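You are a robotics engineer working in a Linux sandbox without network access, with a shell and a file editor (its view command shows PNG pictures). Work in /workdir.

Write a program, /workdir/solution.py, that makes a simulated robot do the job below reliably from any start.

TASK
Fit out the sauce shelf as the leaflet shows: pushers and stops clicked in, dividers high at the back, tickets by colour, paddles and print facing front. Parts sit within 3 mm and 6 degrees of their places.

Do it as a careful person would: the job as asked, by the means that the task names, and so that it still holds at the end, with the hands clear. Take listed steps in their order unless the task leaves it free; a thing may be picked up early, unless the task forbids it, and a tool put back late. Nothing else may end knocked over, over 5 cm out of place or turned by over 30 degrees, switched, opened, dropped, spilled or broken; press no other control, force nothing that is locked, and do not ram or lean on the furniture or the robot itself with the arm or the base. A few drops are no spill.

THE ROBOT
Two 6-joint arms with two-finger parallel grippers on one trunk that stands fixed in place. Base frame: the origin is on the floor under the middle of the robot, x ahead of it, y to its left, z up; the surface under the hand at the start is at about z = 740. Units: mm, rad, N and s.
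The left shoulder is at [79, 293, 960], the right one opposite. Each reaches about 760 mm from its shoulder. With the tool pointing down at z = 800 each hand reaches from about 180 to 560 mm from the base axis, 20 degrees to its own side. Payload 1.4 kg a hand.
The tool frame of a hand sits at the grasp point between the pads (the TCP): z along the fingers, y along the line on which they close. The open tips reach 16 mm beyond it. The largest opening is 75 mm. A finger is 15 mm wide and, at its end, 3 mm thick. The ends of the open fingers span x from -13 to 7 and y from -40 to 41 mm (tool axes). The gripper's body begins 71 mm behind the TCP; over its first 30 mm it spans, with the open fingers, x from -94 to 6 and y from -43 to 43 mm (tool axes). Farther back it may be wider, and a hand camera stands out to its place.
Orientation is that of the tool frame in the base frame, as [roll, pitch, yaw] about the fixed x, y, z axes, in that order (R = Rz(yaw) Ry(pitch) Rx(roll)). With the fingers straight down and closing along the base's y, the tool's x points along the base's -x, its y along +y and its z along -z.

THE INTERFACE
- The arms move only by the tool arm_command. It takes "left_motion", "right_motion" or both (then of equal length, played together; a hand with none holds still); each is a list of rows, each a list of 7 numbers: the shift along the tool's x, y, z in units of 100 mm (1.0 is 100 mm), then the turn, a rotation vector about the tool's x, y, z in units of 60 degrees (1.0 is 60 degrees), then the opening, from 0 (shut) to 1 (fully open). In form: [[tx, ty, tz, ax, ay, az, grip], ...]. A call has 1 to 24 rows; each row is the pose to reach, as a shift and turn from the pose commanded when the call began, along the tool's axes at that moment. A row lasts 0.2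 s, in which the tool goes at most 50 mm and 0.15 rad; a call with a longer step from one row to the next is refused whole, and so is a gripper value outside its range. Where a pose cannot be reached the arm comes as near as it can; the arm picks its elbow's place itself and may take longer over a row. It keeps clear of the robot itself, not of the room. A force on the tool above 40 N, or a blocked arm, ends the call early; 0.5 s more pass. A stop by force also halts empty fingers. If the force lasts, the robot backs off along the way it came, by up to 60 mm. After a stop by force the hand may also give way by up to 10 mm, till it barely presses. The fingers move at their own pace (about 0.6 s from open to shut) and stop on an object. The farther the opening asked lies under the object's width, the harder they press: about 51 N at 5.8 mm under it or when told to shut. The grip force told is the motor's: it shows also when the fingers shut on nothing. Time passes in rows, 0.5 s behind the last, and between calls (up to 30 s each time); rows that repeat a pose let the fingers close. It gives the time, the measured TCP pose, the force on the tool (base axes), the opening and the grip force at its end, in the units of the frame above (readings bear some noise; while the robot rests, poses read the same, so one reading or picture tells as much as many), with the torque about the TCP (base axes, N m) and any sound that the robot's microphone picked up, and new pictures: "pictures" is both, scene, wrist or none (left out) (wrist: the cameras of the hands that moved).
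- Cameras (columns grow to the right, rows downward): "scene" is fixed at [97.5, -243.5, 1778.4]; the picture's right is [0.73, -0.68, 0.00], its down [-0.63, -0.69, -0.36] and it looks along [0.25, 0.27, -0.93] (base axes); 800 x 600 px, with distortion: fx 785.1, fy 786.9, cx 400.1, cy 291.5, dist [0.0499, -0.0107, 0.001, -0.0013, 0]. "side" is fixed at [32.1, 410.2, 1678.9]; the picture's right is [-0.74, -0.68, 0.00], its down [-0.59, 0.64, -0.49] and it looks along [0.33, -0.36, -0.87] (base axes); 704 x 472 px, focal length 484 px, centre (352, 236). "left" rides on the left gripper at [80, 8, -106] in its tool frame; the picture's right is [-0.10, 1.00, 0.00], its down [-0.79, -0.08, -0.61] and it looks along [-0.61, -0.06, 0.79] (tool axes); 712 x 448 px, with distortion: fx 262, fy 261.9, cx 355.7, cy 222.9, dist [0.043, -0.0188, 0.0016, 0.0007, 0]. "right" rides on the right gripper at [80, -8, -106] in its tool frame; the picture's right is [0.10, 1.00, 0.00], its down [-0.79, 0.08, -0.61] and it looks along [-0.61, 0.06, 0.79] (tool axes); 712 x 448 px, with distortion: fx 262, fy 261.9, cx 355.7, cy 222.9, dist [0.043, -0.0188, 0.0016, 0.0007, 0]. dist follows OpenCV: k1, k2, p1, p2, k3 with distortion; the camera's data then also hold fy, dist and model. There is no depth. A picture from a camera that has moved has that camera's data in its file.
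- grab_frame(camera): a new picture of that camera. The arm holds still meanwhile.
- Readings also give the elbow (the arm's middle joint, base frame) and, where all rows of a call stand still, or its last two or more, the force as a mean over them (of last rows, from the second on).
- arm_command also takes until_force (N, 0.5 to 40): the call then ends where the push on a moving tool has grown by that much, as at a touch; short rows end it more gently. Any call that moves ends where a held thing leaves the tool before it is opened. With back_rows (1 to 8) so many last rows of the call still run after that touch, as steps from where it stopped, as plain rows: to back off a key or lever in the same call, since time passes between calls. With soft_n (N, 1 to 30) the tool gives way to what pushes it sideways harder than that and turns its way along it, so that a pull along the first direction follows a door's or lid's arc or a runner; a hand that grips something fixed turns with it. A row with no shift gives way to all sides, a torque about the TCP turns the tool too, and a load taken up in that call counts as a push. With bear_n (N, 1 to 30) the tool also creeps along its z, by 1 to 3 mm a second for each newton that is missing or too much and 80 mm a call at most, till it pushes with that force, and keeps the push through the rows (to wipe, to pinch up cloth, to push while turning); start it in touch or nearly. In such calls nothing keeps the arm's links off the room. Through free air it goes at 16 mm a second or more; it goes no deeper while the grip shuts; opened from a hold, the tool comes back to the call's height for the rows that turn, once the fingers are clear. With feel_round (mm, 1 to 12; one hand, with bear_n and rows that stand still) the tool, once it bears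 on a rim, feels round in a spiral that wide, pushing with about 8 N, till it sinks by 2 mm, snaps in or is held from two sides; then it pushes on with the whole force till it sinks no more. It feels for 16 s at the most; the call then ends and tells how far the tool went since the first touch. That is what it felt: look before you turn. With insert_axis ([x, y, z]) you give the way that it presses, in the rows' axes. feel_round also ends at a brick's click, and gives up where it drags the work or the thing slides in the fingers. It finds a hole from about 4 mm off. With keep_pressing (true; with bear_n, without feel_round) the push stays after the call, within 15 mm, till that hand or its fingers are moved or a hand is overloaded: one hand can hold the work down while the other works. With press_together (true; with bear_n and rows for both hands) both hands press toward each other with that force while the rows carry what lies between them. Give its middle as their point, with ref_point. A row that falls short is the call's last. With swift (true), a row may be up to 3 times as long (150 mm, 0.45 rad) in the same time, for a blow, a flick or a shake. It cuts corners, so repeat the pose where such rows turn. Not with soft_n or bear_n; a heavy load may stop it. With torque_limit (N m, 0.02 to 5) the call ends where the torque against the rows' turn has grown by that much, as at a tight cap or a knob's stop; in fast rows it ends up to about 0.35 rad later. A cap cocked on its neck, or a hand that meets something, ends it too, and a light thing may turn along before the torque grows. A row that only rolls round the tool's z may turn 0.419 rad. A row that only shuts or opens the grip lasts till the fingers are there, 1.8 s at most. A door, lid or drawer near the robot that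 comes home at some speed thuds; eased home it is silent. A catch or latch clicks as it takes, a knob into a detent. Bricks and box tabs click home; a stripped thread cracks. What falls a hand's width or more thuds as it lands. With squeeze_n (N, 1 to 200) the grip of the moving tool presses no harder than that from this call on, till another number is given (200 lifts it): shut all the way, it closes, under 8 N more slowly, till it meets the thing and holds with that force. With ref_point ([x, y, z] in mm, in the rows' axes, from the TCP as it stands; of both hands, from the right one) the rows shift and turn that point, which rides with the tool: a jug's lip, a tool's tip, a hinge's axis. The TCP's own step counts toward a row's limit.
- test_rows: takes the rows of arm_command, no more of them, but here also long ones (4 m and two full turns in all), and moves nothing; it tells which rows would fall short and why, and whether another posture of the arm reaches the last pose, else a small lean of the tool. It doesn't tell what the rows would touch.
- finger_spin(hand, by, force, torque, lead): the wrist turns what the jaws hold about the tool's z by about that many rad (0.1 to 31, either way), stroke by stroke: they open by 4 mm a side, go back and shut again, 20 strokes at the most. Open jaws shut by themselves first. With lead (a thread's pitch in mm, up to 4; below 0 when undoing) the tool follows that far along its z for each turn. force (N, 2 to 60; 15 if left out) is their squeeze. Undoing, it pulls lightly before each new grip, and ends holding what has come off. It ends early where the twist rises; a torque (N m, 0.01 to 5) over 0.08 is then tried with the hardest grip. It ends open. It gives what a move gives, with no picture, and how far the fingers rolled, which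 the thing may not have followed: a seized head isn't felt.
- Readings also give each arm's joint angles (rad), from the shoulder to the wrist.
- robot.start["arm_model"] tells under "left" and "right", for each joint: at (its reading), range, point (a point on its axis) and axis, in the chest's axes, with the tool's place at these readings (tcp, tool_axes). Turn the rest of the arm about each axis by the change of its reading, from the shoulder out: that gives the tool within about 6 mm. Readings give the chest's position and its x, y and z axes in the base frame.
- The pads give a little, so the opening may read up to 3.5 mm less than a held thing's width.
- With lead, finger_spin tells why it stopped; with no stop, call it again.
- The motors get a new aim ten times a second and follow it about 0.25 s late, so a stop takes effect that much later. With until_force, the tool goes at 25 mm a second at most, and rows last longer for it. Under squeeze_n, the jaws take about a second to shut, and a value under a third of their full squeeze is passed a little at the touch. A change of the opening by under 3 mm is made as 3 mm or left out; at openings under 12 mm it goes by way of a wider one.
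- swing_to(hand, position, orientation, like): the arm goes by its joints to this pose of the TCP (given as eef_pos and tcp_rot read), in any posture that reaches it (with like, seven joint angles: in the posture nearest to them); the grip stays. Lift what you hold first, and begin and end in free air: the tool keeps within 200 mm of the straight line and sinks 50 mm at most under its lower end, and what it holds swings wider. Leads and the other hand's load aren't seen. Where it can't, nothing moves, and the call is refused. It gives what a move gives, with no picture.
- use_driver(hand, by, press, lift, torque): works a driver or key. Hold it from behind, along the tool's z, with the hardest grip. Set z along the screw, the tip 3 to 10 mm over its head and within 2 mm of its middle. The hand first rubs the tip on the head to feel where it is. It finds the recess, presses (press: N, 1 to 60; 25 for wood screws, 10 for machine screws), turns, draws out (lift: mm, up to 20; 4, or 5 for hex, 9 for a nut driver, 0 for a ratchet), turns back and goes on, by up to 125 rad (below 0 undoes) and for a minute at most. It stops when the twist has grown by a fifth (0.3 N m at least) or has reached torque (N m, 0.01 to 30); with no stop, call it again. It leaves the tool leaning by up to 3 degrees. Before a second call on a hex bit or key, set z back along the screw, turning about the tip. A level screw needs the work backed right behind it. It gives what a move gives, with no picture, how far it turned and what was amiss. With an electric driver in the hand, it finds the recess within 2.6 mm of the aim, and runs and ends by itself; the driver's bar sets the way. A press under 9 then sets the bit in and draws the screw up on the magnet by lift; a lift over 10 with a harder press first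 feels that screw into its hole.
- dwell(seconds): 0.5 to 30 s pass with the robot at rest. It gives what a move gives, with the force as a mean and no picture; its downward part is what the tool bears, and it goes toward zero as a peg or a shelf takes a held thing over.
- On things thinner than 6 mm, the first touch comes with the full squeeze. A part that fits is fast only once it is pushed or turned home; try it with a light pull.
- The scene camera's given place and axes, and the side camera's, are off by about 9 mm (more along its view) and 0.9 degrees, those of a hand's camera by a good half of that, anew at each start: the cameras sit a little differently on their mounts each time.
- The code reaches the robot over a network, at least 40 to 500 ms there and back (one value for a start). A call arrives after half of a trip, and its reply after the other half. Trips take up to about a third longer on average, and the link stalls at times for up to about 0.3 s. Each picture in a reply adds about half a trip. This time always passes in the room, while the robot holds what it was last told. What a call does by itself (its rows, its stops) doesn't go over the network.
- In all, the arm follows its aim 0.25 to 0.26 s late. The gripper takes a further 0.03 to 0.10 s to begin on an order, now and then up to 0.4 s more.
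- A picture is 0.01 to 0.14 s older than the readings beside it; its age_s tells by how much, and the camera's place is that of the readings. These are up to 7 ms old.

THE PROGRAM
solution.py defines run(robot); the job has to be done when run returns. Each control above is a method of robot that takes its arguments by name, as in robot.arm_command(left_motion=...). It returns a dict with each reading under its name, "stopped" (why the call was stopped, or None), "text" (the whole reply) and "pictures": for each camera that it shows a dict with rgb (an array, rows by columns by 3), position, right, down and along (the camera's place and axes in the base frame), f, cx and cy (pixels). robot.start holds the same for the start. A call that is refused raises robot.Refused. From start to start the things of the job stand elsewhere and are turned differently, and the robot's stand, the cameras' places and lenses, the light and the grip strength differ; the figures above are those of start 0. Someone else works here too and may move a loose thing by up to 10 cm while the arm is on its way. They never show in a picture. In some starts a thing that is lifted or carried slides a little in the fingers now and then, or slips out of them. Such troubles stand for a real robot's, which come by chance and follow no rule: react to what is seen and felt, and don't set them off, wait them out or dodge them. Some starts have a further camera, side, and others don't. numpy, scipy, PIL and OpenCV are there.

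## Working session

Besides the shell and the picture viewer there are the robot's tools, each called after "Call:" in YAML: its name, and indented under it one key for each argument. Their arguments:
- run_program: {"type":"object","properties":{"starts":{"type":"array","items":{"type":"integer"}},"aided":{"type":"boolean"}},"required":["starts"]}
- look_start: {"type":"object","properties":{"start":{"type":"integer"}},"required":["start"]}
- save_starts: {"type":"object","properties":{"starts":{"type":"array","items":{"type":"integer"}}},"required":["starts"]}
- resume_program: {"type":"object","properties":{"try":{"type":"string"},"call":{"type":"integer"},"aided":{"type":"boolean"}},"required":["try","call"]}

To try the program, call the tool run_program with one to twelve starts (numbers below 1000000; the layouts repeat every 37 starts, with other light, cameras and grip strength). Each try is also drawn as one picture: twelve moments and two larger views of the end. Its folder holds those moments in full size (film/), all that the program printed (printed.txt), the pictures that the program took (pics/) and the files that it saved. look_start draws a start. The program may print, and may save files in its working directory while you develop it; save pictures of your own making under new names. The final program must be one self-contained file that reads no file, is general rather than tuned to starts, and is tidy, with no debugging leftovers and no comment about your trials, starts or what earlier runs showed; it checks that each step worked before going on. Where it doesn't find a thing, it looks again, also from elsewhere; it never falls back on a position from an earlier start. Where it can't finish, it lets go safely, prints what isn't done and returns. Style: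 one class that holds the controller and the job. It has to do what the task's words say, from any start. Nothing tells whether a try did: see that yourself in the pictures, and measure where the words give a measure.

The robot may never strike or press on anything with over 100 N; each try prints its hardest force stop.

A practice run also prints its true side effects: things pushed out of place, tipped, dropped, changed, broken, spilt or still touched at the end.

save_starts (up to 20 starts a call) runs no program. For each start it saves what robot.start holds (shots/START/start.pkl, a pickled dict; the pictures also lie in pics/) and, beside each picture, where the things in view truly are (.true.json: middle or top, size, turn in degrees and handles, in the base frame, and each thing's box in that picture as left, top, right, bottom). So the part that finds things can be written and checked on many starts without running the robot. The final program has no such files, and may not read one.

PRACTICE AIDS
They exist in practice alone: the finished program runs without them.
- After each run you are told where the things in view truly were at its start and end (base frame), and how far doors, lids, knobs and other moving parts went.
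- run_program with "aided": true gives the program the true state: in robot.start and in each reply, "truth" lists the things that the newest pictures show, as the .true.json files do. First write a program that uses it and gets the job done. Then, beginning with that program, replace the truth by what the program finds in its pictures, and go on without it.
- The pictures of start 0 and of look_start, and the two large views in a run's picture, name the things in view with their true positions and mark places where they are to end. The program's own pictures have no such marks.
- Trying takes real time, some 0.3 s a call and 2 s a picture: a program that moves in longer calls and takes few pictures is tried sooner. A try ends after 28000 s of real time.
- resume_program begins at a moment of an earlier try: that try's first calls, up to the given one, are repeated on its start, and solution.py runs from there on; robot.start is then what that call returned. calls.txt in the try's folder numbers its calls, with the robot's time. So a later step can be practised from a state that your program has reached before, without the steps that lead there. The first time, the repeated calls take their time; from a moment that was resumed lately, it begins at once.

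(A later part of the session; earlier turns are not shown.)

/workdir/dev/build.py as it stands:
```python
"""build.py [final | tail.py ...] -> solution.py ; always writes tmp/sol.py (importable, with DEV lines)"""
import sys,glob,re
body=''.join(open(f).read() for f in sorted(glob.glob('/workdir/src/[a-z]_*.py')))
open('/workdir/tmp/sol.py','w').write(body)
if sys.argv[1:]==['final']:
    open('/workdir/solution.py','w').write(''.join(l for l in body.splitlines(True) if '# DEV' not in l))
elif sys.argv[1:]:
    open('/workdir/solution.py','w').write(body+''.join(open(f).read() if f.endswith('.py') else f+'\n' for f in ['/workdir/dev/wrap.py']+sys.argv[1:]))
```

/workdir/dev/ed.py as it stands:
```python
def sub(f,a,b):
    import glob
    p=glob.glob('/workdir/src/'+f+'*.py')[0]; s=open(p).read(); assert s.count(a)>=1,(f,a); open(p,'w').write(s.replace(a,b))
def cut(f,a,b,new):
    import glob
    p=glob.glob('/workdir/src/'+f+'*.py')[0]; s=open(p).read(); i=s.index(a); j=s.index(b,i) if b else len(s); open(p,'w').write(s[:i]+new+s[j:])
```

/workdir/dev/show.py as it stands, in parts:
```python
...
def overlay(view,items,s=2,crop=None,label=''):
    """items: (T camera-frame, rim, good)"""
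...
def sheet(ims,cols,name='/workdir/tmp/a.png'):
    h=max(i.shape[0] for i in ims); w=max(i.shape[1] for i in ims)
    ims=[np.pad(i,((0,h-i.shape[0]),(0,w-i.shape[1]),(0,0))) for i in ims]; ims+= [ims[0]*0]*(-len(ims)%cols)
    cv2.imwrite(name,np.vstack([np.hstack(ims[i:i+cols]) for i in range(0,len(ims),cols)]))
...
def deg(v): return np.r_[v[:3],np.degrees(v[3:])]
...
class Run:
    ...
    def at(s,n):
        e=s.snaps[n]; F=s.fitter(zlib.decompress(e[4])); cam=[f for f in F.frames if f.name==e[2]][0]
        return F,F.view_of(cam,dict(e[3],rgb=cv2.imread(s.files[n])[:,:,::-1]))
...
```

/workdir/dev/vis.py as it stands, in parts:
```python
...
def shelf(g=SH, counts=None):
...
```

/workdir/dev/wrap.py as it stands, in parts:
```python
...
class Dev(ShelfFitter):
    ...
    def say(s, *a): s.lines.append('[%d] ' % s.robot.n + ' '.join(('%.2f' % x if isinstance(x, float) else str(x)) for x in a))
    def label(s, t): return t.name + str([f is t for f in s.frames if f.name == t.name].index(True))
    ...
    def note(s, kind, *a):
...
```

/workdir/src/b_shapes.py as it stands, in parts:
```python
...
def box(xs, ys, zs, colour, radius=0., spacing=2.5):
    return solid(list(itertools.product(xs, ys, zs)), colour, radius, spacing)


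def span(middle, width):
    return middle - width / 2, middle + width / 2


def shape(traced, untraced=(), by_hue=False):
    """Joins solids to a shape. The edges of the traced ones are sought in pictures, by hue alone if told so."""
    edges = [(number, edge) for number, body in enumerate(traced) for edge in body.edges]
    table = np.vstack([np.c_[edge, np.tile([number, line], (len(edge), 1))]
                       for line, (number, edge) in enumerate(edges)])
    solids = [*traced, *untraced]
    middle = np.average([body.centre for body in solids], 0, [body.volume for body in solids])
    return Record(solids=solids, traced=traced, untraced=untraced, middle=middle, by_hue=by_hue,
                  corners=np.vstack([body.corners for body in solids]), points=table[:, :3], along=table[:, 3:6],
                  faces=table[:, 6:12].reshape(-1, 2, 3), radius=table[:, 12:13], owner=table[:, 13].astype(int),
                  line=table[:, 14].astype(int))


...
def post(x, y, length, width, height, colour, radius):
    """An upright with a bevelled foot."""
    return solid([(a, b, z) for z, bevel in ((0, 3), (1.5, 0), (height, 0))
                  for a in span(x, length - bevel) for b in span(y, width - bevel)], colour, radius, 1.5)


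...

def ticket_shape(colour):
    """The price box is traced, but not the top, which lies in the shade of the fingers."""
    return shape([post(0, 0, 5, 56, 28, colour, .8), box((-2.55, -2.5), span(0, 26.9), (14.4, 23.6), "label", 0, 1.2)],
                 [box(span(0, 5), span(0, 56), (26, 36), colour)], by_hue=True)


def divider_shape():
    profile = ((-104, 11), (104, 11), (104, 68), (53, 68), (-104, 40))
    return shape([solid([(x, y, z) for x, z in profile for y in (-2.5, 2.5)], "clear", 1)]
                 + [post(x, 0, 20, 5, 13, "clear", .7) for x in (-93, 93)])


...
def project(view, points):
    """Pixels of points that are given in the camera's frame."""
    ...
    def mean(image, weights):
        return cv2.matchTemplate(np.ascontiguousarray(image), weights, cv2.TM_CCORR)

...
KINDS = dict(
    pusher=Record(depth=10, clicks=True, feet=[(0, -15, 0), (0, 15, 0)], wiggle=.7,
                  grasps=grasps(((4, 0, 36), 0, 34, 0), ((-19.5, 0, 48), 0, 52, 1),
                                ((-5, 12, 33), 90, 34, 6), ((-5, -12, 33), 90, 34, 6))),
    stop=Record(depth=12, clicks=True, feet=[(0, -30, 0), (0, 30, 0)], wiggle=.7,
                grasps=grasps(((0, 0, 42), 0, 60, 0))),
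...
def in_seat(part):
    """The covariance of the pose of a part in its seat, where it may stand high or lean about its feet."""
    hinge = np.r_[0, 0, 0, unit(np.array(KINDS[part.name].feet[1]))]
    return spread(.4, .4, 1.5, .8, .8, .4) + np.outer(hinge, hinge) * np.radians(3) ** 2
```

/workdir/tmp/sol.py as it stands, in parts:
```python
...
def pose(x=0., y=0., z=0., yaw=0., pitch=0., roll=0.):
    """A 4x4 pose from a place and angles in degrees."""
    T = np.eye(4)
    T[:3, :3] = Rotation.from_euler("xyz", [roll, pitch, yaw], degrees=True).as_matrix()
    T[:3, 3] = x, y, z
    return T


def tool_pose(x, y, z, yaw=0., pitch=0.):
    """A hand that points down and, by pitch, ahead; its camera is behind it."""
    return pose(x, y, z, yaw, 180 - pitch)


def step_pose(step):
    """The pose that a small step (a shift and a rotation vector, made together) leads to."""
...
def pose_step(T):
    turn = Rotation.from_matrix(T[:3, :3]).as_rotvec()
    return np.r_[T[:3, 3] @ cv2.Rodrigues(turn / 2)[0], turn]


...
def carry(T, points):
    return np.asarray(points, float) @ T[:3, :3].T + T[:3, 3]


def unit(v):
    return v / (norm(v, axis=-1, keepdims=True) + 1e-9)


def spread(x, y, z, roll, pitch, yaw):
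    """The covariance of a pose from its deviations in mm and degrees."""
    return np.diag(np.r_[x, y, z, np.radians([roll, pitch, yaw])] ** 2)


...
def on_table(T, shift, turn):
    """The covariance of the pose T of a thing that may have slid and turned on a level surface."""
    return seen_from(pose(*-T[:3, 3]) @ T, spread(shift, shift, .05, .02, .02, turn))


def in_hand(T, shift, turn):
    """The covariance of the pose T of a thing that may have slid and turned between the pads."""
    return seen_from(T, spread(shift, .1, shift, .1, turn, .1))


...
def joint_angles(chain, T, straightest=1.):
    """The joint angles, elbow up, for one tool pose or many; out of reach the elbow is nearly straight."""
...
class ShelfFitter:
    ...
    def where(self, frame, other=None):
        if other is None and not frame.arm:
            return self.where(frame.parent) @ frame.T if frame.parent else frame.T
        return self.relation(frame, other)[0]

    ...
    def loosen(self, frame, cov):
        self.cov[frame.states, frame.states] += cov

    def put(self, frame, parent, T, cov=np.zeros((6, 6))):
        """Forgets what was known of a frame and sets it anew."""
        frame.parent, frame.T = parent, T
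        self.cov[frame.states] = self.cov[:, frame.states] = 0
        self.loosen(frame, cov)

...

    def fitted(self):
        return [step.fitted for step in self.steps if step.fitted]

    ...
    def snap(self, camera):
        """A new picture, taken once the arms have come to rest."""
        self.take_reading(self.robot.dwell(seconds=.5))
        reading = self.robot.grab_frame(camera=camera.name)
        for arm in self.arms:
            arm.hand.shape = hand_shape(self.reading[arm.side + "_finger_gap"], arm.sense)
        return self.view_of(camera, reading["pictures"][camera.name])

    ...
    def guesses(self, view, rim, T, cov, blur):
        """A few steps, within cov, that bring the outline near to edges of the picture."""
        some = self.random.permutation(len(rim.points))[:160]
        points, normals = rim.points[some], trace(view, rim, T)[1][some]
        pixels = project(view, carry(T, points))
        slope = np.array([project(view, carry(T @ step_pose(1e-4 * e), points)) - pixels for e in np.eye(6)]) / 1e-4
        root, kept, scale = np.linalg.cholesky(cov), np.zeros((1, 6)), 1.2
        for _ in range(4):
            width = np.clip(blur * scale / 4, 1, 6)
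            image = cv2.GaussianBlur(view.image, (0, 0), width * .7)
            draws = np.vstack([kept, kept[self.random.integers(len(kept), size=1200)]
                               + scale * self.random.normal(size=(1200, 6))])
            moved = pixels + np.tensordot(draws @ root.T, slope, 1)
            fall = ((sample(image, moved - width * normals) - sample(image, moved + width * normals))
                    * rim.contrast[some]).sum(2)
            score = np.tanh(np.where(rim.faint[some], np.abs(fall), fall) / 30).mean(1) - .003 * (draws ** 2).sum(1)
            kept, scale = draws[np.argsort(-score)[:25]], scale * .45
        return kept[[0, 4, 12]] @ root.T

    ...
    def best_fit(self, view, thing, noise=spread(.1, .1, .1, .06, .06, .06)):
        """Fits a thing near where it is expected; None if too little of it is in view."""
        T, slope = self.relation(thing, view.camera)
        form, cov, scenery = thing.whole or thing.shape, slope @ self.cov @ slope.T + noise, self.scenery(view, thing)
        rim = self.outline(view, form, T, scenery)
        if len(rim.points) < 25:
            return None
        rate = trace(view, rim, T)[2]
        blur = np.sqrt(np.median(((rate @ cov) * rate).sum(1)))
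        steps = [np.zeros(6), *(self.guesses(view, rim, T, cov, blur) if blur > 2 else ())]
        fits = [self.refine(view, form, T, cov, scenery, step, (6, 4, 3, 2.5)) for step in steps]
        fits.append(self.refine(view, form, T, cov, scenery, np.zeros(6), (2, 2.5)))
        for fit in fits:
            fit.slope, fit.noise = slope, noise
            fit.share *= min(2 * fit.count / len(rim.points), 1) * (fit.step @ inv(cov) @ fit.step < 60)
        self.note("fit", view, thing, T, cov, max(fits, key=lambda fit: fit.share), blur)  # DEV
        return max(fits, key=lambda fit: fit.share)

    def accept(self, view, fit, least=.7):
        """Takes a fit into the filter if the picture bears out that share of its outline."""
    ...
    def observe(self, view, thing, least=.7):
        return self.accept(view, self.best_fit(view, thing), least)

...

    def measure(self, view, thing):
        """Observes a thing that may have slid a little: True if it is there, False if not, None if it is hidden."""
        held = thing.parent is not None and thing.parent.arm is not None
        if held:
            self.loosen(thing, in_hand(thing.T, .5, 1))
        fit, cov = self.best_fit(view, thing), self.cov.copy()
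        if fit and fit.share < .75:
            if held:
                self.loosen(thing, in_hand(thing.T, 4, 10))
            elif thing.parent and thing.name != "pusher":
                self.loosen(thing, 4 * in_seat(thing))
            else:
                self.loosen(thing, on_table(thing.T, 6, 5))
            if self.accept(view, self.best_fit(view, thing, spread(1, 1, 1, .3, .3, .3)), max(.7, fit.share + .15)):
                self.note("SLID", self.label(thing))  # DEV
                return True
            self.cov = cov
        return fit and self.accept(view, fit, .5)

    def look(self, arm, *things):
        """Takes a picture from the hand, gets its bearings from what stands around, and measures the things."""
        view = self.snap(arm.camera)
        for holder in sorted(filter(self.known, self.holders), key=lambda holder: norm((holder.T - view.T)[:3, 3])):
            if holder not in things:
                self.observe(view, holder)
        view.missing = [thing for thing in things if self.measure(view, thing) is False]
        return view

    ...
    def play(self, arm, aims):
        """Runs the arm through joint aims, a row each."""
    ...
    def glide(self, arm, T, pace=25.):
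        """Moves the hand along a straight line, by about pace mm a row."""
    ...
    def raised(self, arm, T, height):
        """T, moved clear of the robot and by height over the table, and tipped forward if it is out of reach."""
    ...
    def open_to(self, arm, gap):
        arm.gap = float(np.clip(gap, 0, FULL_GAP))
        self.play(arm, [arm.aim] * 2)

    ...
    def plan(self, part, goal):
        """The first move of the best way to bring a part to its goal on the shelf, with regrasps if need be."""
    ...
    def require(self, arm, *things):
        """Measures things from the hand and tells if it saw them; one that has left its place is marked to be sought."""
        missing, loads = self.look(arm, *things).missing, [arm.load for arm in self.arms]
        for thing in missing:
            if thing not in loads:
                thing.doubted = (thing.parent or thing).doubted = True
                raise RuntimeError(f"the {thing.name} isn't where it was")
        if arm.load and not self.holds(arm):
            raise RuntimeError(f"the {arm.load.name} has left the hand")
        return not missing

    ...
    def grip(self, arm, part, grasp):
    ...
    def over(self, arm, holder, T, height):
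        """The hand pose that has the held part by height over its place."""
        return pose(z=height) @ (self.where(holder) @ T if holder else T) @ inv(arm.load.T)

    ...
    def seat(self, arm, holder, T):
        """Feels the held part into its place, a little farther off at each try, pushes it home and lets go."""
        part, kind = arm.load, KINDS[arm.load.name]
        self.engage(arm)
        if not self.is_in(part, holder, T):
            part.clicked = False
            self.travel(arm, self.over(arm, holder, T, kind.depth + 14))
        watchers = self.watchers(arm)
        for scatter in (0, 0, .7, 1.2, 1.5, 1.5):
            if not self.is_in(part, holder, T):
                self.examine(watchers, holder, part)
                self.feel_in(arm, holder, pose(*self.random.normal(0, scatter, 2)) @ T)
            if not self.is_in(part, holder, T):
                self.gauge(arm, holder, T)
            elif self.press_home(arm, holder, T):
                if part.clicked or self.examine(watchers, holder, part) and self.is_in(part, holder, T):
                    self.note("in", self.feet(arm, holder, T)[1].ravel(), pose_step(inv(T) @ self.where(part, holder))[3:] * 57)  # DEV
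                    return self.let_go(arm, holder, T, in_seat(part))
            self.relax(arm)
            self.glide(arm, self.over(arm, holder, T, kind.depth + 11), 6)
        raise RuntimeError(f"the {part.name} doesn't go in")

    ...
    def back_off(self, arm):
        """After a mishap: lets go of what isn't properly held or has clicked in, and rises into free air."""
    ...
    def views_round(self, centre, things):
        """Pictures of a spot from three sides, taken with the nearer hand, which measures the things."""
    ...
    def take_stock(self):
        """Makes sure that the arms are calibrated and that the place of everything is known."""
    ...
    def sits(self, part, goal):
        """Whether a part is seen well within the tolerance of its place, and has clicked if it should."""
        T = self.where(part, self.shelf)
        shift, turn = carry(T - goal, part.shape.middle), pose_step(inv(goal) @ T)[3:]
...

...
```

View /workdir/tmp/a.png

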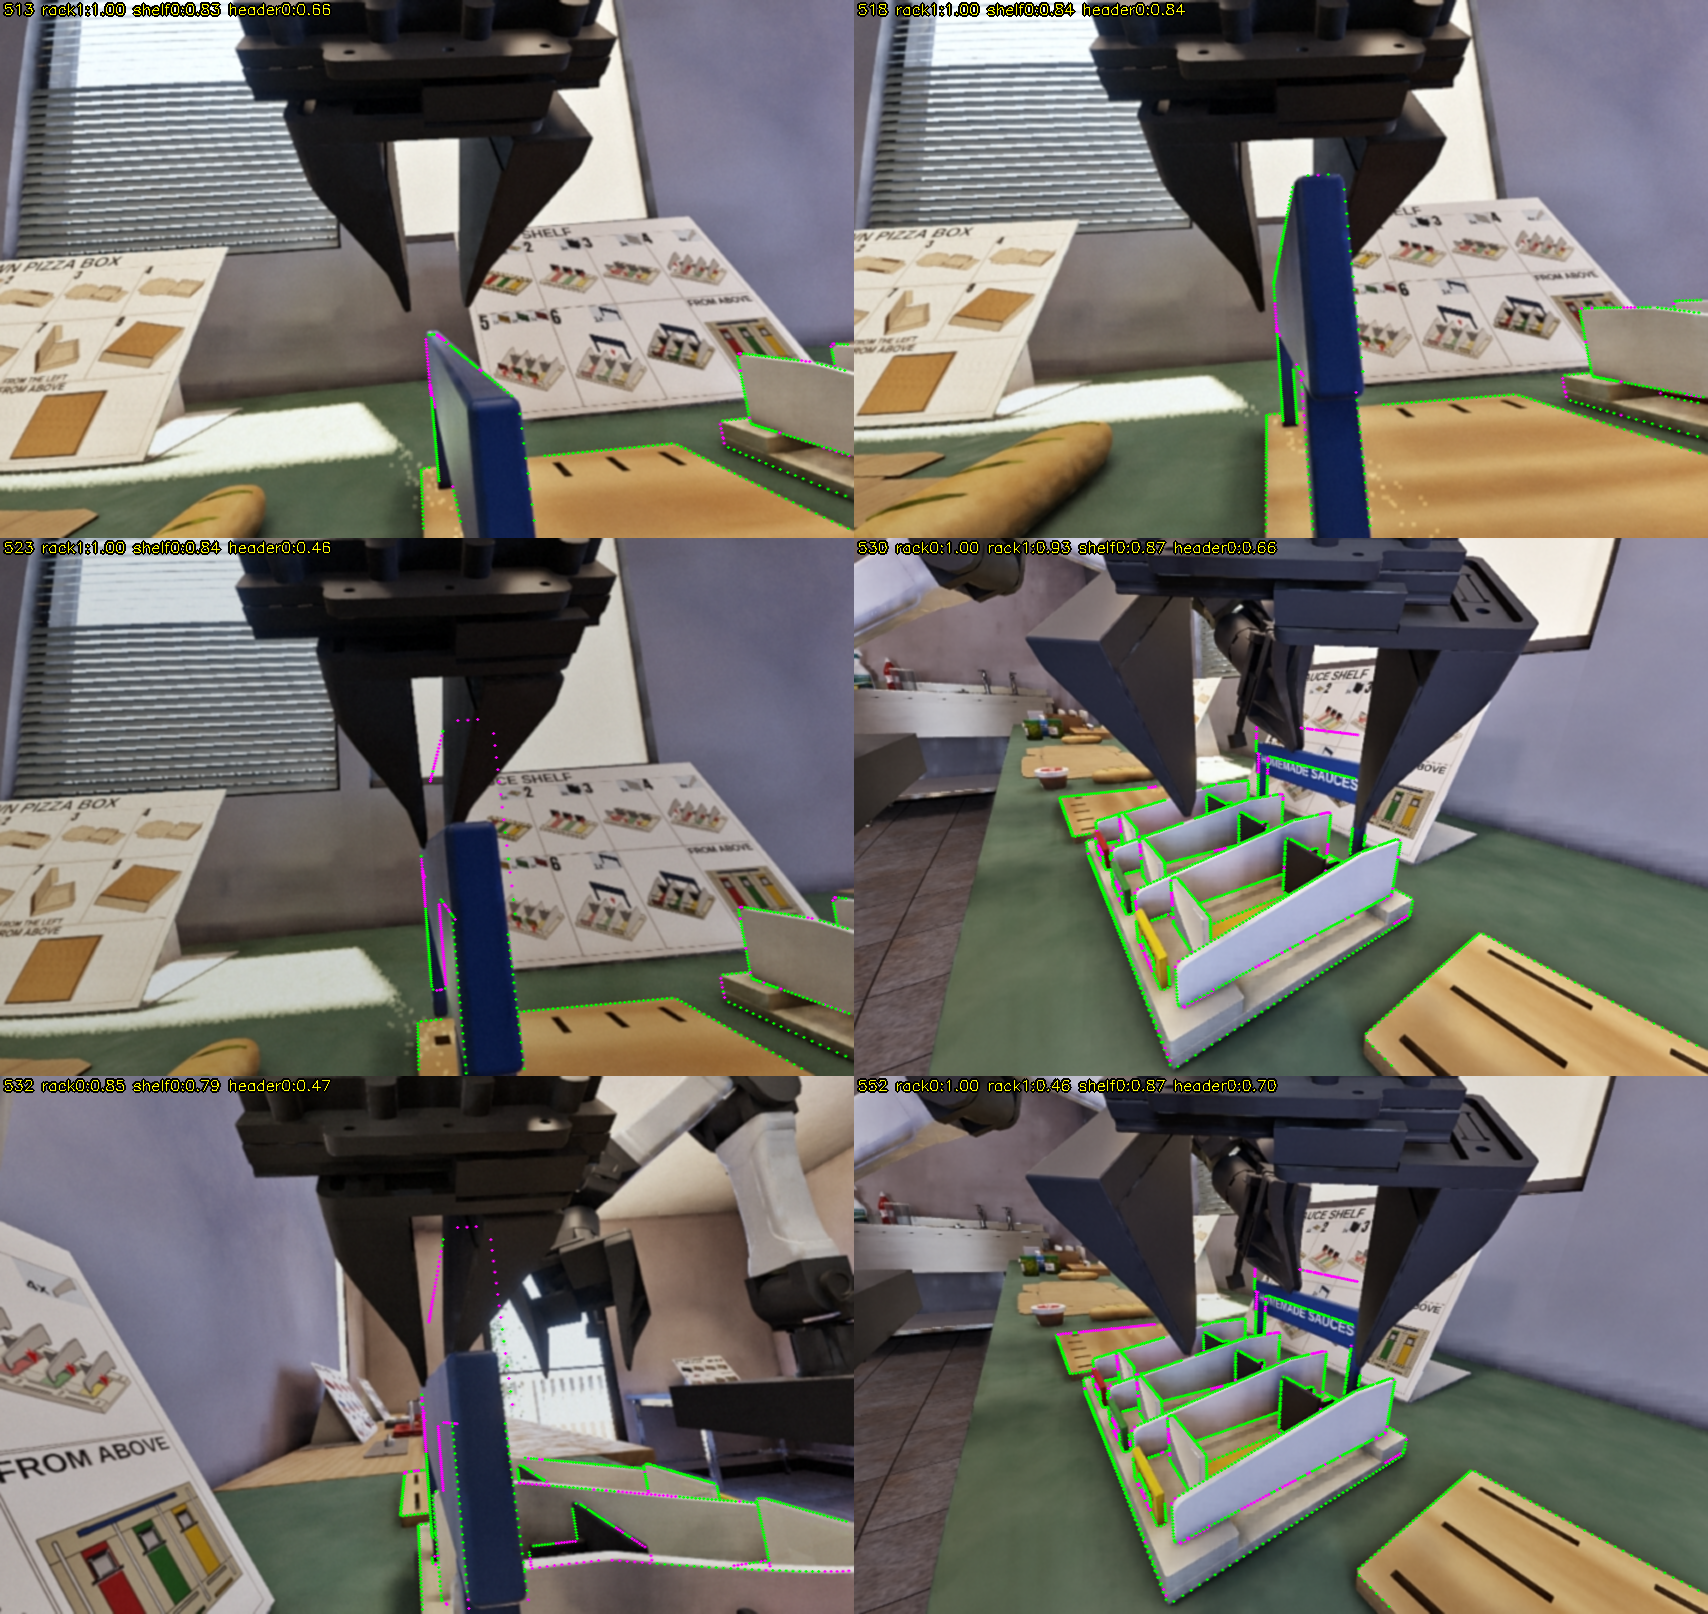

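```bash
cd /workdir && export OMP_NUM_THREADS=1 && cp -r src tmp/src_037 && python - <<'E'
import sys; sys.path.insert(0,'dev')
from ed import *
cut('b','def ticket_shape(colour):','def divider_shape','''def ticket_shape(colour):
    """In the hand, its top lies in the shade of the fingers, and its price box is traced instead."""
    form = shape([post(0, 0, 5, 56, 36, colour, .8)], by_hue=True)
    price = box((-2.55, -2.5), span(0, 26.9), (14.4, 23.6), "label", 0, 1.2)
    form.held = shape([post(0, 0, 5, 56, 28, colour, .8), price], [box(span(0, 5), span(0, 56), (26, 36), colour)], True)
    return form


''')
sub('b',"middle=middle, by_hue=by_hue,\n","middle=middle, by_hue=by_hue, held=None,\n")
sub('c','''    def fitted(self):''','''    def held(self, thing):
        return any(arm.load is thing for arm in self.arms)

    def fitted(self):''')
sub('d',"""        form, cov, scenery = thing.whole or thing.shape, slope @ self.cov @ slope.T + noise, self.scenery(view, thing)
""","""        form = self.held(thing) and thing.shape.held or thing.whole or thing.shape
        cov, scenery = slope @ self.cov @ slope.T + noise, self.scenery(view, thing)
""")
sub('d',"""        pixels = project(view, carry(T, points))
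        slope = np.array([project(view, carry(T @ step_pose(1e-4 * e), points)) - pixels for e in np.eye(6)]) / 1e-4
""","""        slope = np.array([carry(T @ step_pose(1e-4 * e) - T, points) for e in np.eye(6)]) / 1e-4
""")
sub('d',"moved = pixels + np.tensordot(draws @ root.T, slope, 1)","moved = project(view, carry(T, points) + np.tensordot(draws @ root.T, slope, 1))")
cut('d','    def measure(self, view, thing):','    def look(','''    def measure(self, view, thing):
        """Observes a thing that may have slid: True if it is there, False if not, None if it is hidden."""
        if self.held(thing):
            self.loosen(thing, in_hand(thing.T, .5, 1))
            slides = [in_hand(thing.T, 4, 10), in_hand(thing.T, 12, 5), in_hand(thing.T, 10, 20)]
        elif thing.parent and (thing.clicked or thing.name != "pusher"):
            slides = [4 * in_seat(thing)]
        else:
            slides = [on_table(thing.T, 6, 5)]
        fit, cov = self.best_fit(view, thing), self.cov
        if fit and fit.share < .75:
            tries = [(max(.7, fit.share + .15), fit, cov)]
            for slide in slides:
                self.cov = cov.copy()
                self.loosen(thing, slide)
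                fit = self.best_fit(view, thing, spread(1, 1, 1, .3, .3, .3))
                tries.append((fit.share, fit, self.cov))
            _, fit, self.cov = max(tries, key=lambda tried: tried[0])
            if self.cov is not cov:  # DEV
                self.note("SLID", self.label(thing), fit.step * [1, 1, 1, 57, 57, 57])  # DEV
        return fit and self.accept(view, fit, .5)

''')
sub('g',"""        missing, loads = self.look(arm, *things).missing, [arm.load for arm in self.arms]
        for thing in missing:
            if thing not in loads:""","""        missing = self.look(arm, *things).missing
        for thing in missing:
            if not self.held(thing):""")
E
python dev/build.py; cat > tmp/v4.py <<'E'
import sys,time; sys.path.insert(0,'dev')
from show import *
R=Run('037_start202')
for n in (523,530,532,552,554):
  for k in range(2):
    F,v=R.at(n); F.random=np.random.default_rng(k); t=time.time()
    for h in F.holders: F.observe(v,h)
    F.notes.clear(); m=F.measure(v,F.header); print(n,m,['%.2f'%x[5].share for x in F.notes if x[0]=='fit'],deg(pose_step(F.left.grasp.T@F.header.T)),'%.1f'%(time.time()-t))
E
python tmp/v4.py
```

```text
523 False ['0.49', '0.55', '0.38', '0.55'] [ 0.    0.36 -0.99  0.11 -0.   -0.  ] 0.6
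523 False ['0.49', '0.56', '0.38', '0.55'] [ 0.    0.36 -0.99  0.11 -0.   -0.  ] 0.7
530 True ['0.64', '0.66', '0.98', '0.98'] [  0.02   4.07 -23.75   0.69   0.03   0.12] 1.2
530 True ['0.64', '0.66', '0.98', '0.98'] [  0.03   4.01 -23.61   0.69   0.02   0.11] 1.0
532 False ['0.46', '0.60', '0.63', '0.63'] [-0.39  3.03  1.47  0.45  0.18 -0.03] 1.1
532 True ['0.46', '0.58', '0.77', '0.81'] [ -0.56   1.53 -21.41   0.15   0.29  -0.03] 1.1
552 True ['0.70', '0.70', '0.99', '0.99'] [ -0.29   9.64 -25.92   3.78   0.22   0.06] 1.1
552 True ['0.70', '0.69', '0.99', '0.98'] [ -0.28   9.6  -25.92   3.75   0.21   0.06] 1.0
554 True ['0.51', '0.45', '0.51', '0.56'] [-0.45 13.32 -1.05  5.87  0.09  0.16] 0.6
554 True ['0.51', '0.45', '0.51', '0.62'] [-0.45 13.32 -1.05  5.87  0.09  0.16] 0.6
```

```bash
cd /workdir && export OMP_NUM_THREADS=1 && python - <<'E'
import sys; sys.path.insert(0,'dev')
from ed import *
sub('d',"""            slides = [in_hand(thing.T, 4, 10), in_hand(thing.T, 12, 5), in_hand(thing.T, 10, 20)]
""","""            sink = np.r_[15 * self.where(thing)[2, :3], 0, 0, 0]
            slides = [in_hand(thing.T, 4, 10), np.outer(sink, sink), in_hand(thing.T, 10, 20)]
""")
E
python dev/build.py; python tmp/v4.py; for r in runs/03[5-7]*; do echo -n "${r#runs/}: "; grep " held " $r/log.txt | python3 -c "
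import sys,re,numpy as np
for l in sys.stdin:
    v=np.array(re.findall(r'-?\d+\.\d*',l),float)
    if np.linalg.norm(v[:3])>3.5: print(l.split()[0],l.split()[2],v[:6].round(0),end=' ')
print()"; done
```

```text
523 False ['0.49', '0.55', '0.48', '0.55'] [ 0.    0.36 -0.99  0.11 -0.   -0.  ] 0.5
523 False ['0.49', '0.56', '0.48', '0.55'] [ 0.    0.36 -0.99  0.11 -0.   -0.  ] 0.6
530 True ['0.64', '0.66', '0.98', '0.98'] [ -0.31   2.81 -23.51   0.76   0.07   0.06] 1.0
530 True ['0.64', '0.66', '0.98', '0.98'] [  0.03   4.01 -23.61   0.69   0.02   0.11] 1.2
532 False ['0.46', '0.60', '0.47', '0.59'] [-0.39  3.03  1.47  0.45  0.18 -0.03] 1.1
532 True ['0.46', '0.58', '0.47', '0.79'] [ -0.61   4.06 -23.32   1.77   0.33   0.  ] 1.0
552 True ['0.70', '0.70', '0.99', '0.99'] [ -0.3    9.57 -25.76   3.78   0.22   0.06] 1.3
552 True ['0.70', '0.69', '0.99', '0.98'] [ -0.83   9.47 -25.97   3.7    0.22   0.04] 1.3
554 True ['0.51', '0.45', '0.51', '0.56'] [-0.45 13.32 -1.05  5.87  0.09  0.16] 0.8
554 True ['0.51', '0.45', '0.51', '0.62'] [-0.45 13.32 -1.05  5.87  0.09  0.16] 0.8
035_start107: [93] ['t: [151.   2.  -2.  -0.   0.   2.] [161] ['t: [249.   3.  -1.   0.   1.   2.] [224] pusher [-16.  -0.   2.  -0.   1.   0.] 
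035_start11: [693] ticket [ 3. -0.  4. -0. -5. -0.] 
035_start2: 
035_start37: [403] ['t: [603.   2.  -2.   0.   0.   1.] 
035_start43: 
035_start45: 
036_start11: 
036_start43: 
036_start45: 
036_start74: 
037_start200: [168] ['t: [264.   0.  -4.  -0.   0.   2.] [210] pusher [-0. -4.  2.  0. -0. -0.] 
037_start201: 
037_start202: 
037_start203: 
037_start204: 
037_start205: 
037_start206: 
037_start207: 
037_start208: [379] divider [ 3. -0. -6. -0. -4.  0.] 
037_start209: [127] pusher [-6. -0.  1. -0.  5. -0.] 
037_start210: [336] divider [-4. -0. -1. -0.  1. -0.] 
037_start211: 
```

```bash
cd /workdir && export OMP_NUM_THREADS=1 && python - <<'E'
import sys; sys.path.insert(0,'dev')
from ed import *
sub('d',"blur = np.sqrt(np.median(((rate @ cov) * rate).sum(1)))","blur = np.sqrt(np.quantile(((rate @ cov) * rate).sum(1), .7))")
E
python dev/build.py; python tmp/v4.py; python - <<'E'
import sys,time; sys.path.insert(0,'dev')
from show import *
R=Run('037_start202'); ims=[]
for n in (523,532):
    F,v=R.at(n)
    for h in F.holders: F.observe(v,h)
    F.header.T=F.header.T@pose(z=-23.3); F.loosen(F.header,in_hand(F.header.T,1,2)); fit=F.best_fit(v,F.header); print(fit.share,deg(fit.step))
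    ims.append(overlay(v,[(F.where(F.header,v.camera)@step_pose(fit.step),fit.rim,fit.good)],2.5,(600,600)))
sheet(ims,2)
E
```

```text
523 False ['0.49', '0.53', '0.58', '0.55'] [ 0.    0.36 -0.99  0.11 -0.   -0.  ] 1.1
523 False ['0.49', '0.56', '0.57', '0.57'] [ 0.    0.36 -0.99  0.11 -0.   -0.  ] 1.2
530 True ['0.66', '0.66', '0.98', '0.98'] [ -0.31   2.82 -23.52   0.76   0.07   0.06] 1.1
530 True ['0.66', '0.66', '0.98', '0.98'] [ -0.31   2.82 -23.51   0.76   0.07   0.06] 1.1
532 True ['0.46', '0.58', '0.79', '0.63'] [ -0.88   2.41 -21.85   0.25   0.3   -0.02] 0.9
532 False ['0.46', '0.62', '0.60', '0.59'] [-0.39  3.03  1.47  0.45  0.18 -0.03] 0.9
552 True ['0.71', '0.71', '0.99', '0.99'] [ -0.29   9.59 -25.77   3.79   0.22   0.06] 1.1
552 True ['0.71', '0.72', '0.99', '0.99'] [ -0.28   9.61 -25.75   3.84   0.21   0.06] 1.1
554 True ['0.51', '0.59', '0.56', '0.77'] [ -0.4    3.57 -16.28  -0.24   0.24  -0.04] 1.1
554 True ['0.51', '0.58', '0.56', '0.59'] [-0.45 13.32 -1.05  5.87  0.09  0.16] 1.3
0.7674062739097169 [-1.22  0.95  1.62  0.09  0.53 -0.18]
0.8193359375000001 [-0.34 -0.26 -0.35  0.39  0.02  0.03]
```

View /workdir/tmp/a.png

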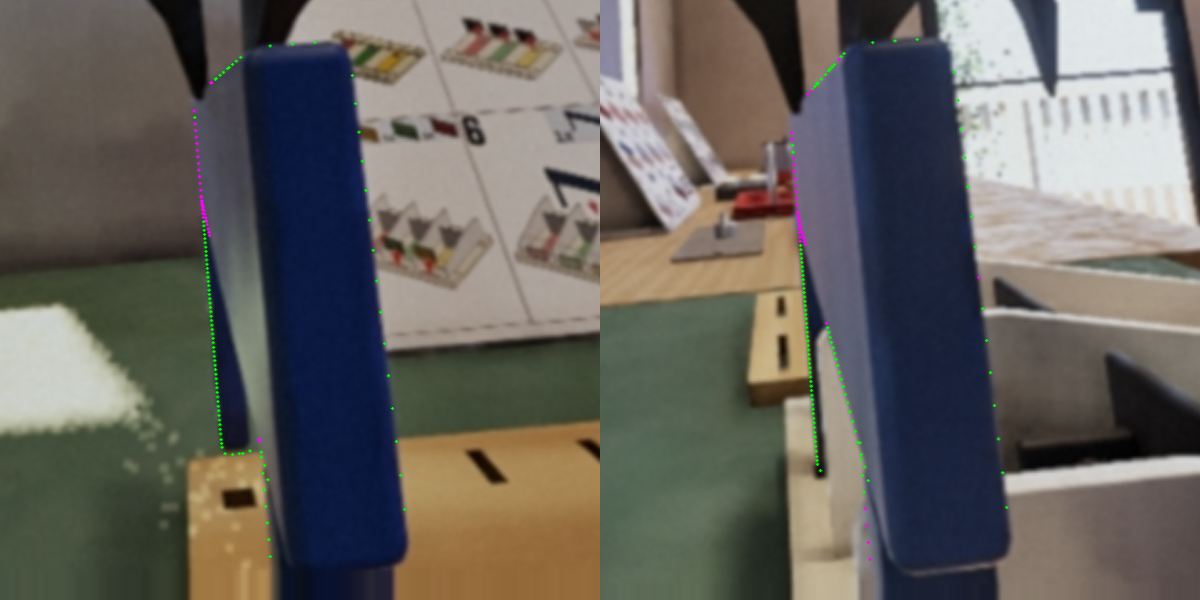

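```bash
cd /workdir && export OMP_NUM_THREADS=1 && cat > tmp/v5.py <<'E'
import sys,time; sys.path.insert(0,'dev')
from show import *
from collections import defaultdict
res=defaultdict(list)
offs=dict(ok=pose(),lean=pose(roll=7),lean2=pose(roll=-7),high=pose(z=-4),high8=pose(z=-8))
for r in sys.argv[1:]:
    R=Run('037_start'+r)
    ns=[n for n in R.snaps if len({e[2] for e in R.log if e[0]=='fit' and e[1]==n and e[2].startswith('ticket')})>=3][:2]
    both=defaultdict(list)
    for n in ns:
        F,v=R.at(n)
        for h in F.holders[::-1]: F.observe(v,h)
        b=(F.cov.copy(),[f.T for f in F.frames],[a.errors.copy() for a in F.arms])
        for k,st in enumerate(F.steps):
            p=st.fitted
            for name,off in offs.items():
                if name.startswith('lean') and p.name!='divider' or name!='ok' and KINDS[p.name].clicks: continue
                F.put(p,F.shelf,st.goal@off,in_seat(p)); m=F.measure(v,p); ok=bool(m) and F.sits(p,st.goal@off); both[p.name,name,k].append(ok)
                if name=='ok' and not ok: print(r,n,p.name,k,m,deg(pose_step(inv(st.goal)@p.T)))
                F.cov=b[0].copy()
                for f,T in zip(F.frames,b[1]): f.T=T
                for a,e in zip(F.arms,b[2]): a.errors=e.copy()
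    for (a,b,k),x in both.items(): res[a,b].append(x)
for k,x in res.items(): x=np.array(x); print(k,len(x),'pass: single %.2f any %.2f all %.2f'%(x.mean(),x.any(1).mean(),x.all(1).mean()))
E
python tmp/v5.py 200 201 202 203 204 205 > tmp/o1 & python tmp/v5.py 206 207 208 209 210 211 > tmp/o2; wait; cat tmp/o1 tmp/o2
```

```text
('pusher', 'ok') 18 pass: single 1.00 any 1.00 all 1.00
('stop', 'ok') 18 pass: single 1.00 any 1.00 all 1.00
('divider', 'ok') 24 pass: single 1.00 any 1.00 all 1.00
('divider', 'lean') 24 pass: single 0.02 any 0.04 all 0.00
('divider', 'lean2') 24 pass: single 0.02 any 0.04 all 0.00
('divider', 'high') 24 pass: single 0.10 any 0.21 all 0.00
('divider', 'high8') 24 pass: single 0.00 any 0.00 all 0.00
('ticket', 'ok') 18 pass: single 1.00 any 1.00 all 1.00
('ticket', 'high') 18 pass: single 0.06 any 0.11 all 0.00
('ticket', 'high8') 18 pass: single 0.00 any 0.00 all 0.00
('header', 'ok') 6 pass: single 1.00 any 1.00 all 1.00
('header', 'high') 6 pass: single 0.50 any 1.00 all 0.00
('header', 'high8') 6 pass: single 0.00 any 0.00 all 0.00
207 537 divider 8 True [-1.55  0.33 -0.72 -0.8  -1.11 -1.25]
('pusher', 'ok') 18 pass: single 1.00 any 1.00 all 1.00
('stop', 'ok') 18 pass: single 1.00 any 1.00 all 1.00
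('divider', 'ok') 24 pass: single 0.98 any 1.00 all 0.96
('divider', 'lean') 24 pass: single 0.06 any 0.12 all 0.00
('divider', 'lean2') 24 pass: single 0.00 any 0.00 all 0.00
('divider', 'high') 24 pass: single 0.29 any 0.58 all 0.00
('divider', 'high8') 24 pass: single 0.00 any 0.00 all 0.00
('ticket', 'ok') 18 pass: single 1.00 any 1.00 all 1.00
('ticket', 'high') 18 pass: single 0.03 any 0.06 all 0.00
('ticket', 'high8') 18 pass: single 0.00 any 0.00 all 0.00
('header', 'ok') 6 pass: single 1.00 any 1.00 all 1.00
('header', 'high') 6 pass: single 0.58 any 0.83 all 0.33
('header', 'high8') 6 pass: single 0.00 any 0.00 all 0.00
```

```bash
cd /workdir && export OMP_NUM_THREADS=1 && for f in $(grep -l "held thing left\|has left the hand" runs/*/log.txt); do echo $f; grep -v "fit \|settle\|  try" $f | grep -B3 "stopped \[.*held thing left\|MISHAP.*has left the hand" | sed 's/  */ /g; s/"[a-z]* joints allow[^"]*"//' | cut -c1-210; done; grep -h "heard\|thud" runs/037_start200/log.txt | head -3
```

```text
runs/026_start4/log.txt
[204] move pusher0 right cost 15.56 [ 8.21 -0. 35.45] [-0.79 0. -0.61] to [ 425. -373.35 740. ] [0. 1. 0.] False
[213] grasp pusher [-0.82 0.52 -1.47 -0.01 -0.14 -0.41]
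[218] held pusher [-1.13 0.08 -1.89 0.13 -0.08 -0.08] 33.00
[220] stopped ['t: 302.4', , 'stopped in row 16 (right hand): the held thing left the tool; the commanded pose is now the measured one'] [0.07 0.55 1.53 1.26 0.9 1.74]
runs/035_start107/log.txt
[76] slide -55.71 12.37 [-55.69 2.27 -0.07 0. 0. -0.13] [-1.36 1.45 4.86]
[78] move pusher2 right cost 8.44 [-23.42 0. 49.62] [ 0.38 0. -0.92] to [48. 88. 14.] [1. 0. 0.] True
[87] grasp pusher [ 1.79 0.24 1.65 0.07 -0.23 0.07]
[93] stopped ['t: 150.6', , 'stopped in row 2 (right hand): the held thing left the tool; the commanded pose is now the measured one'] [-0.15 0.02 2.14 0.58 -0.04 -0.05]
--
[141] move pusher1 right cost 13.91 [ 4. 0. 40.24] [-0.71 0. -0.71] to [ 380. -328.35 740. ] [0. 1. 0.] False
[153] grasp pusher [-1.21 1.02 0.49 0.17 0.3 0.2 ]
[158] held pusher [-0.95 0.21 -0.16 0.03 0.69 0.31] 33.00
[161] stopped ['t: 249.1', , 'stopped in row 3 (right hand): the held thing left the tool; the commanded pose is now the measured one'] [ 0.36 0.8 1.65 1.06 0.73 -1.01]
runs/035_start37/log.txt
[389] MARK 9
[389] move divider3 left cost 7.61 [34.33 0. 59.12] [ 0.26 0. -0.97] to [ 0. 132. 11.] [1. 0. 0.] True
[399] grasp divider [-1.32 0.2 0.91 0.13 -0.36 -0.04]
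[403] stopped ['t: 603.2', , 'stopped in row 2 (left hand): the held thing left the tool; the commanded pose is now the measured one'] [0.29 0.46 1.49 0.93 0.07 0.25]
runs/037_start200/log.txt
[151] move pusher2 right cost 5.44 [ 0.33 0. 38.12] [ 0.26 0. -0.97] to [ 48. -88. 14.] [1. 0. 0.] True
[162] grasp pusher [ 0.63 -1.79 0.86 -0.11 -0.19 0.12]
[167] held pusher [ 0.61 -0.04 0.85 0. -0.75 0.21] 33.40
[168] stopped ['t: 263.5', , 'stopped in row 2 (right hand): the held thing left the tool; the commanded pose is now the measured one'] [-0.45 0.17 1.79 1.15 0.29 1.58]
```

```bash
cd /workdir && export OMP_NUM_THREADS=1 && python - <<'E'
import sys; sys.path.insert(0,'dev')
from ed import *
sub('g',"self.over(arm, holder, T, kind.depth + 14))","self.over(arm, holder, T, kind.depth + 22))")
E
cat > dev/x2.py <<'E'

def main(F):
    # how near may the hands come to each other?
    R = F.robot
    for name, A, B in (("V yaw90", pose(roll=45) @ tool_pose(0, 0, 0), pose(roll=-45) @ tool_pose(0, 0, 0, -90)),
                       ("V yaw0", pose(roll=45) @ tool_pose(0, 0, 0), pose(roll=-45) @ tool_pose(0, 0, 0))):
        C = pose(430, 0, 950)
        F.left.gap = F.right.gap = 60
        def go(arm, T):
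            F.play(arm, [joint_angles(arm.chain, T)])
        try:
            go(F.left, C @ B @ pose(z=-150)); go(F.right, C @ A @ pose(z=-12))
            for d in (80, 60, 45, 35, 25, 15, 5):
                go(F.left, C @ B @ pose(z=-d)); print(name, d, F.reading["left_contact_force"])
        except RuntimeError as e:
            print(name, d, e, F.lines[-1][-330:])
        F.snap(F.left.camera)
        go(F.left, C @ B @ pose(z=-150))
E
python dev/build.py dev/x2.py; python - <<'E'
import sys; sys.path.insert(0,'dev')
from show import *
R=Run('037_start202'); F,v=R.at(523); print(F.left.chain.low,F.left.chain.high,F.left.chain.links)
E
```

```text
[-3.02 -1.54  0.1  -1.3  -1.54 -2.06] [2.58 2.06 2.81 1.78 1.54 2.06] [[ 20.     0.     0.  ]
 [  0.     0.   264.03]
 [  0.     0.   252.28]
 [  0.     0.    73.99]
 [  0.     0.     0.  ]
 [ 44.05   0.03 166.36]]
```

Call:
run_program:
  starts: [209]

```text
start 209: the program ran to its end; ended at 35 s after 24 calls; force stops 0; side effects: none; picture: runs/038_start209/film.png
truly, at the start (base frame, mm): lane divider middle [450.0, 281.0, 775.0], turned -90.0 degrees; lane divider middle [450.0, 323.0, 775.0], turned -90.0 degrees; lane divider middle [450.0, 365.0, 775.0], turned -90.0 degrees; lane divider middle [450.0, 407.0, 775.0], turned -90.0 degrees; marinara ticket middle [515.0, -283.0, 758.0], turned -90.0 degrees; pesto ticket middle [575.0, -283.0, 758.0], turned -90.0 degrees; alfredo ticket middle [455.0, -283.0, 758.0], turned -90.0 degrees; header sign middle [450.0, 453.0, 800.0], turned 0.0 degrees; pusher middle [376.0, -150.0, 769.0], turned -116.0 degrees; front stop middle [455.0, -187.0, 766.0], turned -90.0 degrees; pusher middle [306.0, -149.0, 769.0], turned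 -81.0 degrees; front stop middle [515.0, -187.0, 766.0], turned -90.0 degrees; pusher middle [365.0, -306.0, 759.0], turned -103.0 degrees; front stop middle [575.0, -187.0, 766.0], turned -90.0 degrees; sauce shelf middle [460.0, 60.0, 752.0], turned -90.0 degrees; punch carrier middle [495.0, -685.0, 751.0], turned -90.0 degrees
truly, at the end (base frame, mm): lane divider middle [450.0, 281.0, 775.0], turned -90.0 degrees; lane divider middle [450.0, 323.0, 775.0], turned -90.0 degrees; lane divider middle [450.0, 365.0, 775.0], turned -90.0 degrees; lane divider middle [450.0, 407.0, 775.0], turned -90.0 degrees; marinara ticket middle [515.0, -283.0, 758.0], turned -90.0 degrees; pesto ticket middle [575.0, -283.0, 758.0], turned -90.0 degrees; alfredo ticket middle [455.0, -283.0, 758.0], turned -90.0 degrees; header sign middle [450.0, 453.0, 800.0], turned 0.0 degrees; pusher middle [376.0, -150.0, 769.0], turned -116.0 degrees; front stop middle [455.0, -187.0, 766.0], turned -90.0 degrees; pusher middle [306.0, -149.0, 769.0], turned -81.0 degrees; front stop middle [515.0, -187.0, 766.0], turned -90.0 degrees; pusher middle [365.0, -306.0, 759.0], turned -103.0 degrees; front stop middle [575.0, -187.0, 766.0], turned -90.0 degrees; sauce shelf middle [460.0, 60.0, 752.0], turned -90.0 degrees; sauce shelf leaflet middle [756.0, -60.0, 873.0], turned -76.0 degrees
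V yaw90 80 [-0.7, 0.8, 2.7]
V yaw90 60 [1.4, 1.4, 2.4]
V yaw90 45 [3.7, -0.5, 2.3]
V yaw90 35 [0.4, -0.9, 1.9]
V yaw90 25 [-1.1, 2.0, -0.2]
V yaw90 15 [1.0, 1.9, 2.1]
V yaw90 5 [-2.0, 3.8, 2.6]
V yaw0 80 [4.9, -0.4, 2.4]
V yaw0 60 [1.7, 0.0, 1.8]
V yaw0 45 [4.1, 1.1, 3.4]
V yaw0 35 [0.9, 3.6, 4.0]
V yaw0 25 [1.5, 4.6, 5.6]
V yaw0 15 [3.2, 5.6, 5.9]
V yaw0 5 [3.6, 7.3, 5.5]
calls 24 robot t 35.0 real 15 in calls 15
```

```bash
cd /workdir && export OMP_NUM_THREADS=1 && cat > dev/x3.py <<'E'

def main(F):
    F.take_stock()
    rng = np.random.default_rng(int(abs(F.left.errors[0, 3]) * 1e7)); cases = []
    s, t = rng.permutation(3), rng.permutation(3)
    for part in (F.stops[s[0]], F.tickets[t[0]], F.stops[s[1]], F.tickets[t[1]], F.dividers[0], F.header, F.dividers[1]):
        try:
            goal = [st.goal for st in F.steps if any(p is part for p in st.parts)][-1]
            move = F.plan(part, goal); arm = move.arm
            F.grip(arm, part, move.grasp); F.glide(arm, pose(z=22) @ F.where(arm.hand), 6)
            far = rng.choice([8, 25, 70, 130]); way = unit((F.shelf.T - F.where(part))[:2, 3]) * far + rng.normal(0, 5, 2)
            if far > 10: F.glide(arm, F.raised(arm, F.where(arm.hand), 50 if far < 30 else 82))
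            F.glide(arm, pose(*way) @ F.where(arm.hand))
            F.open_to(arm, arm.grasp.width + 8)
            F.put(part, None, F.where(part)); arm.load = None; last = part.T; part.T = None
            F.back_off(arm)
            views = F.views_round(carry(last, part.shape.middle)[:2], [])
            cases.append((F.label(part), last, [v.n for v in views], F.robot.last.get("truth")))
        except (RuntimeError, AttributeError) as e:
            F.say("oops", e); [F.back_off(a) for a in F.arms]
    pickle.dump(cases, open("cases.pkl", "wb"))
E
python dev/build.py dev/x3.py
```

```text
(no output)
```

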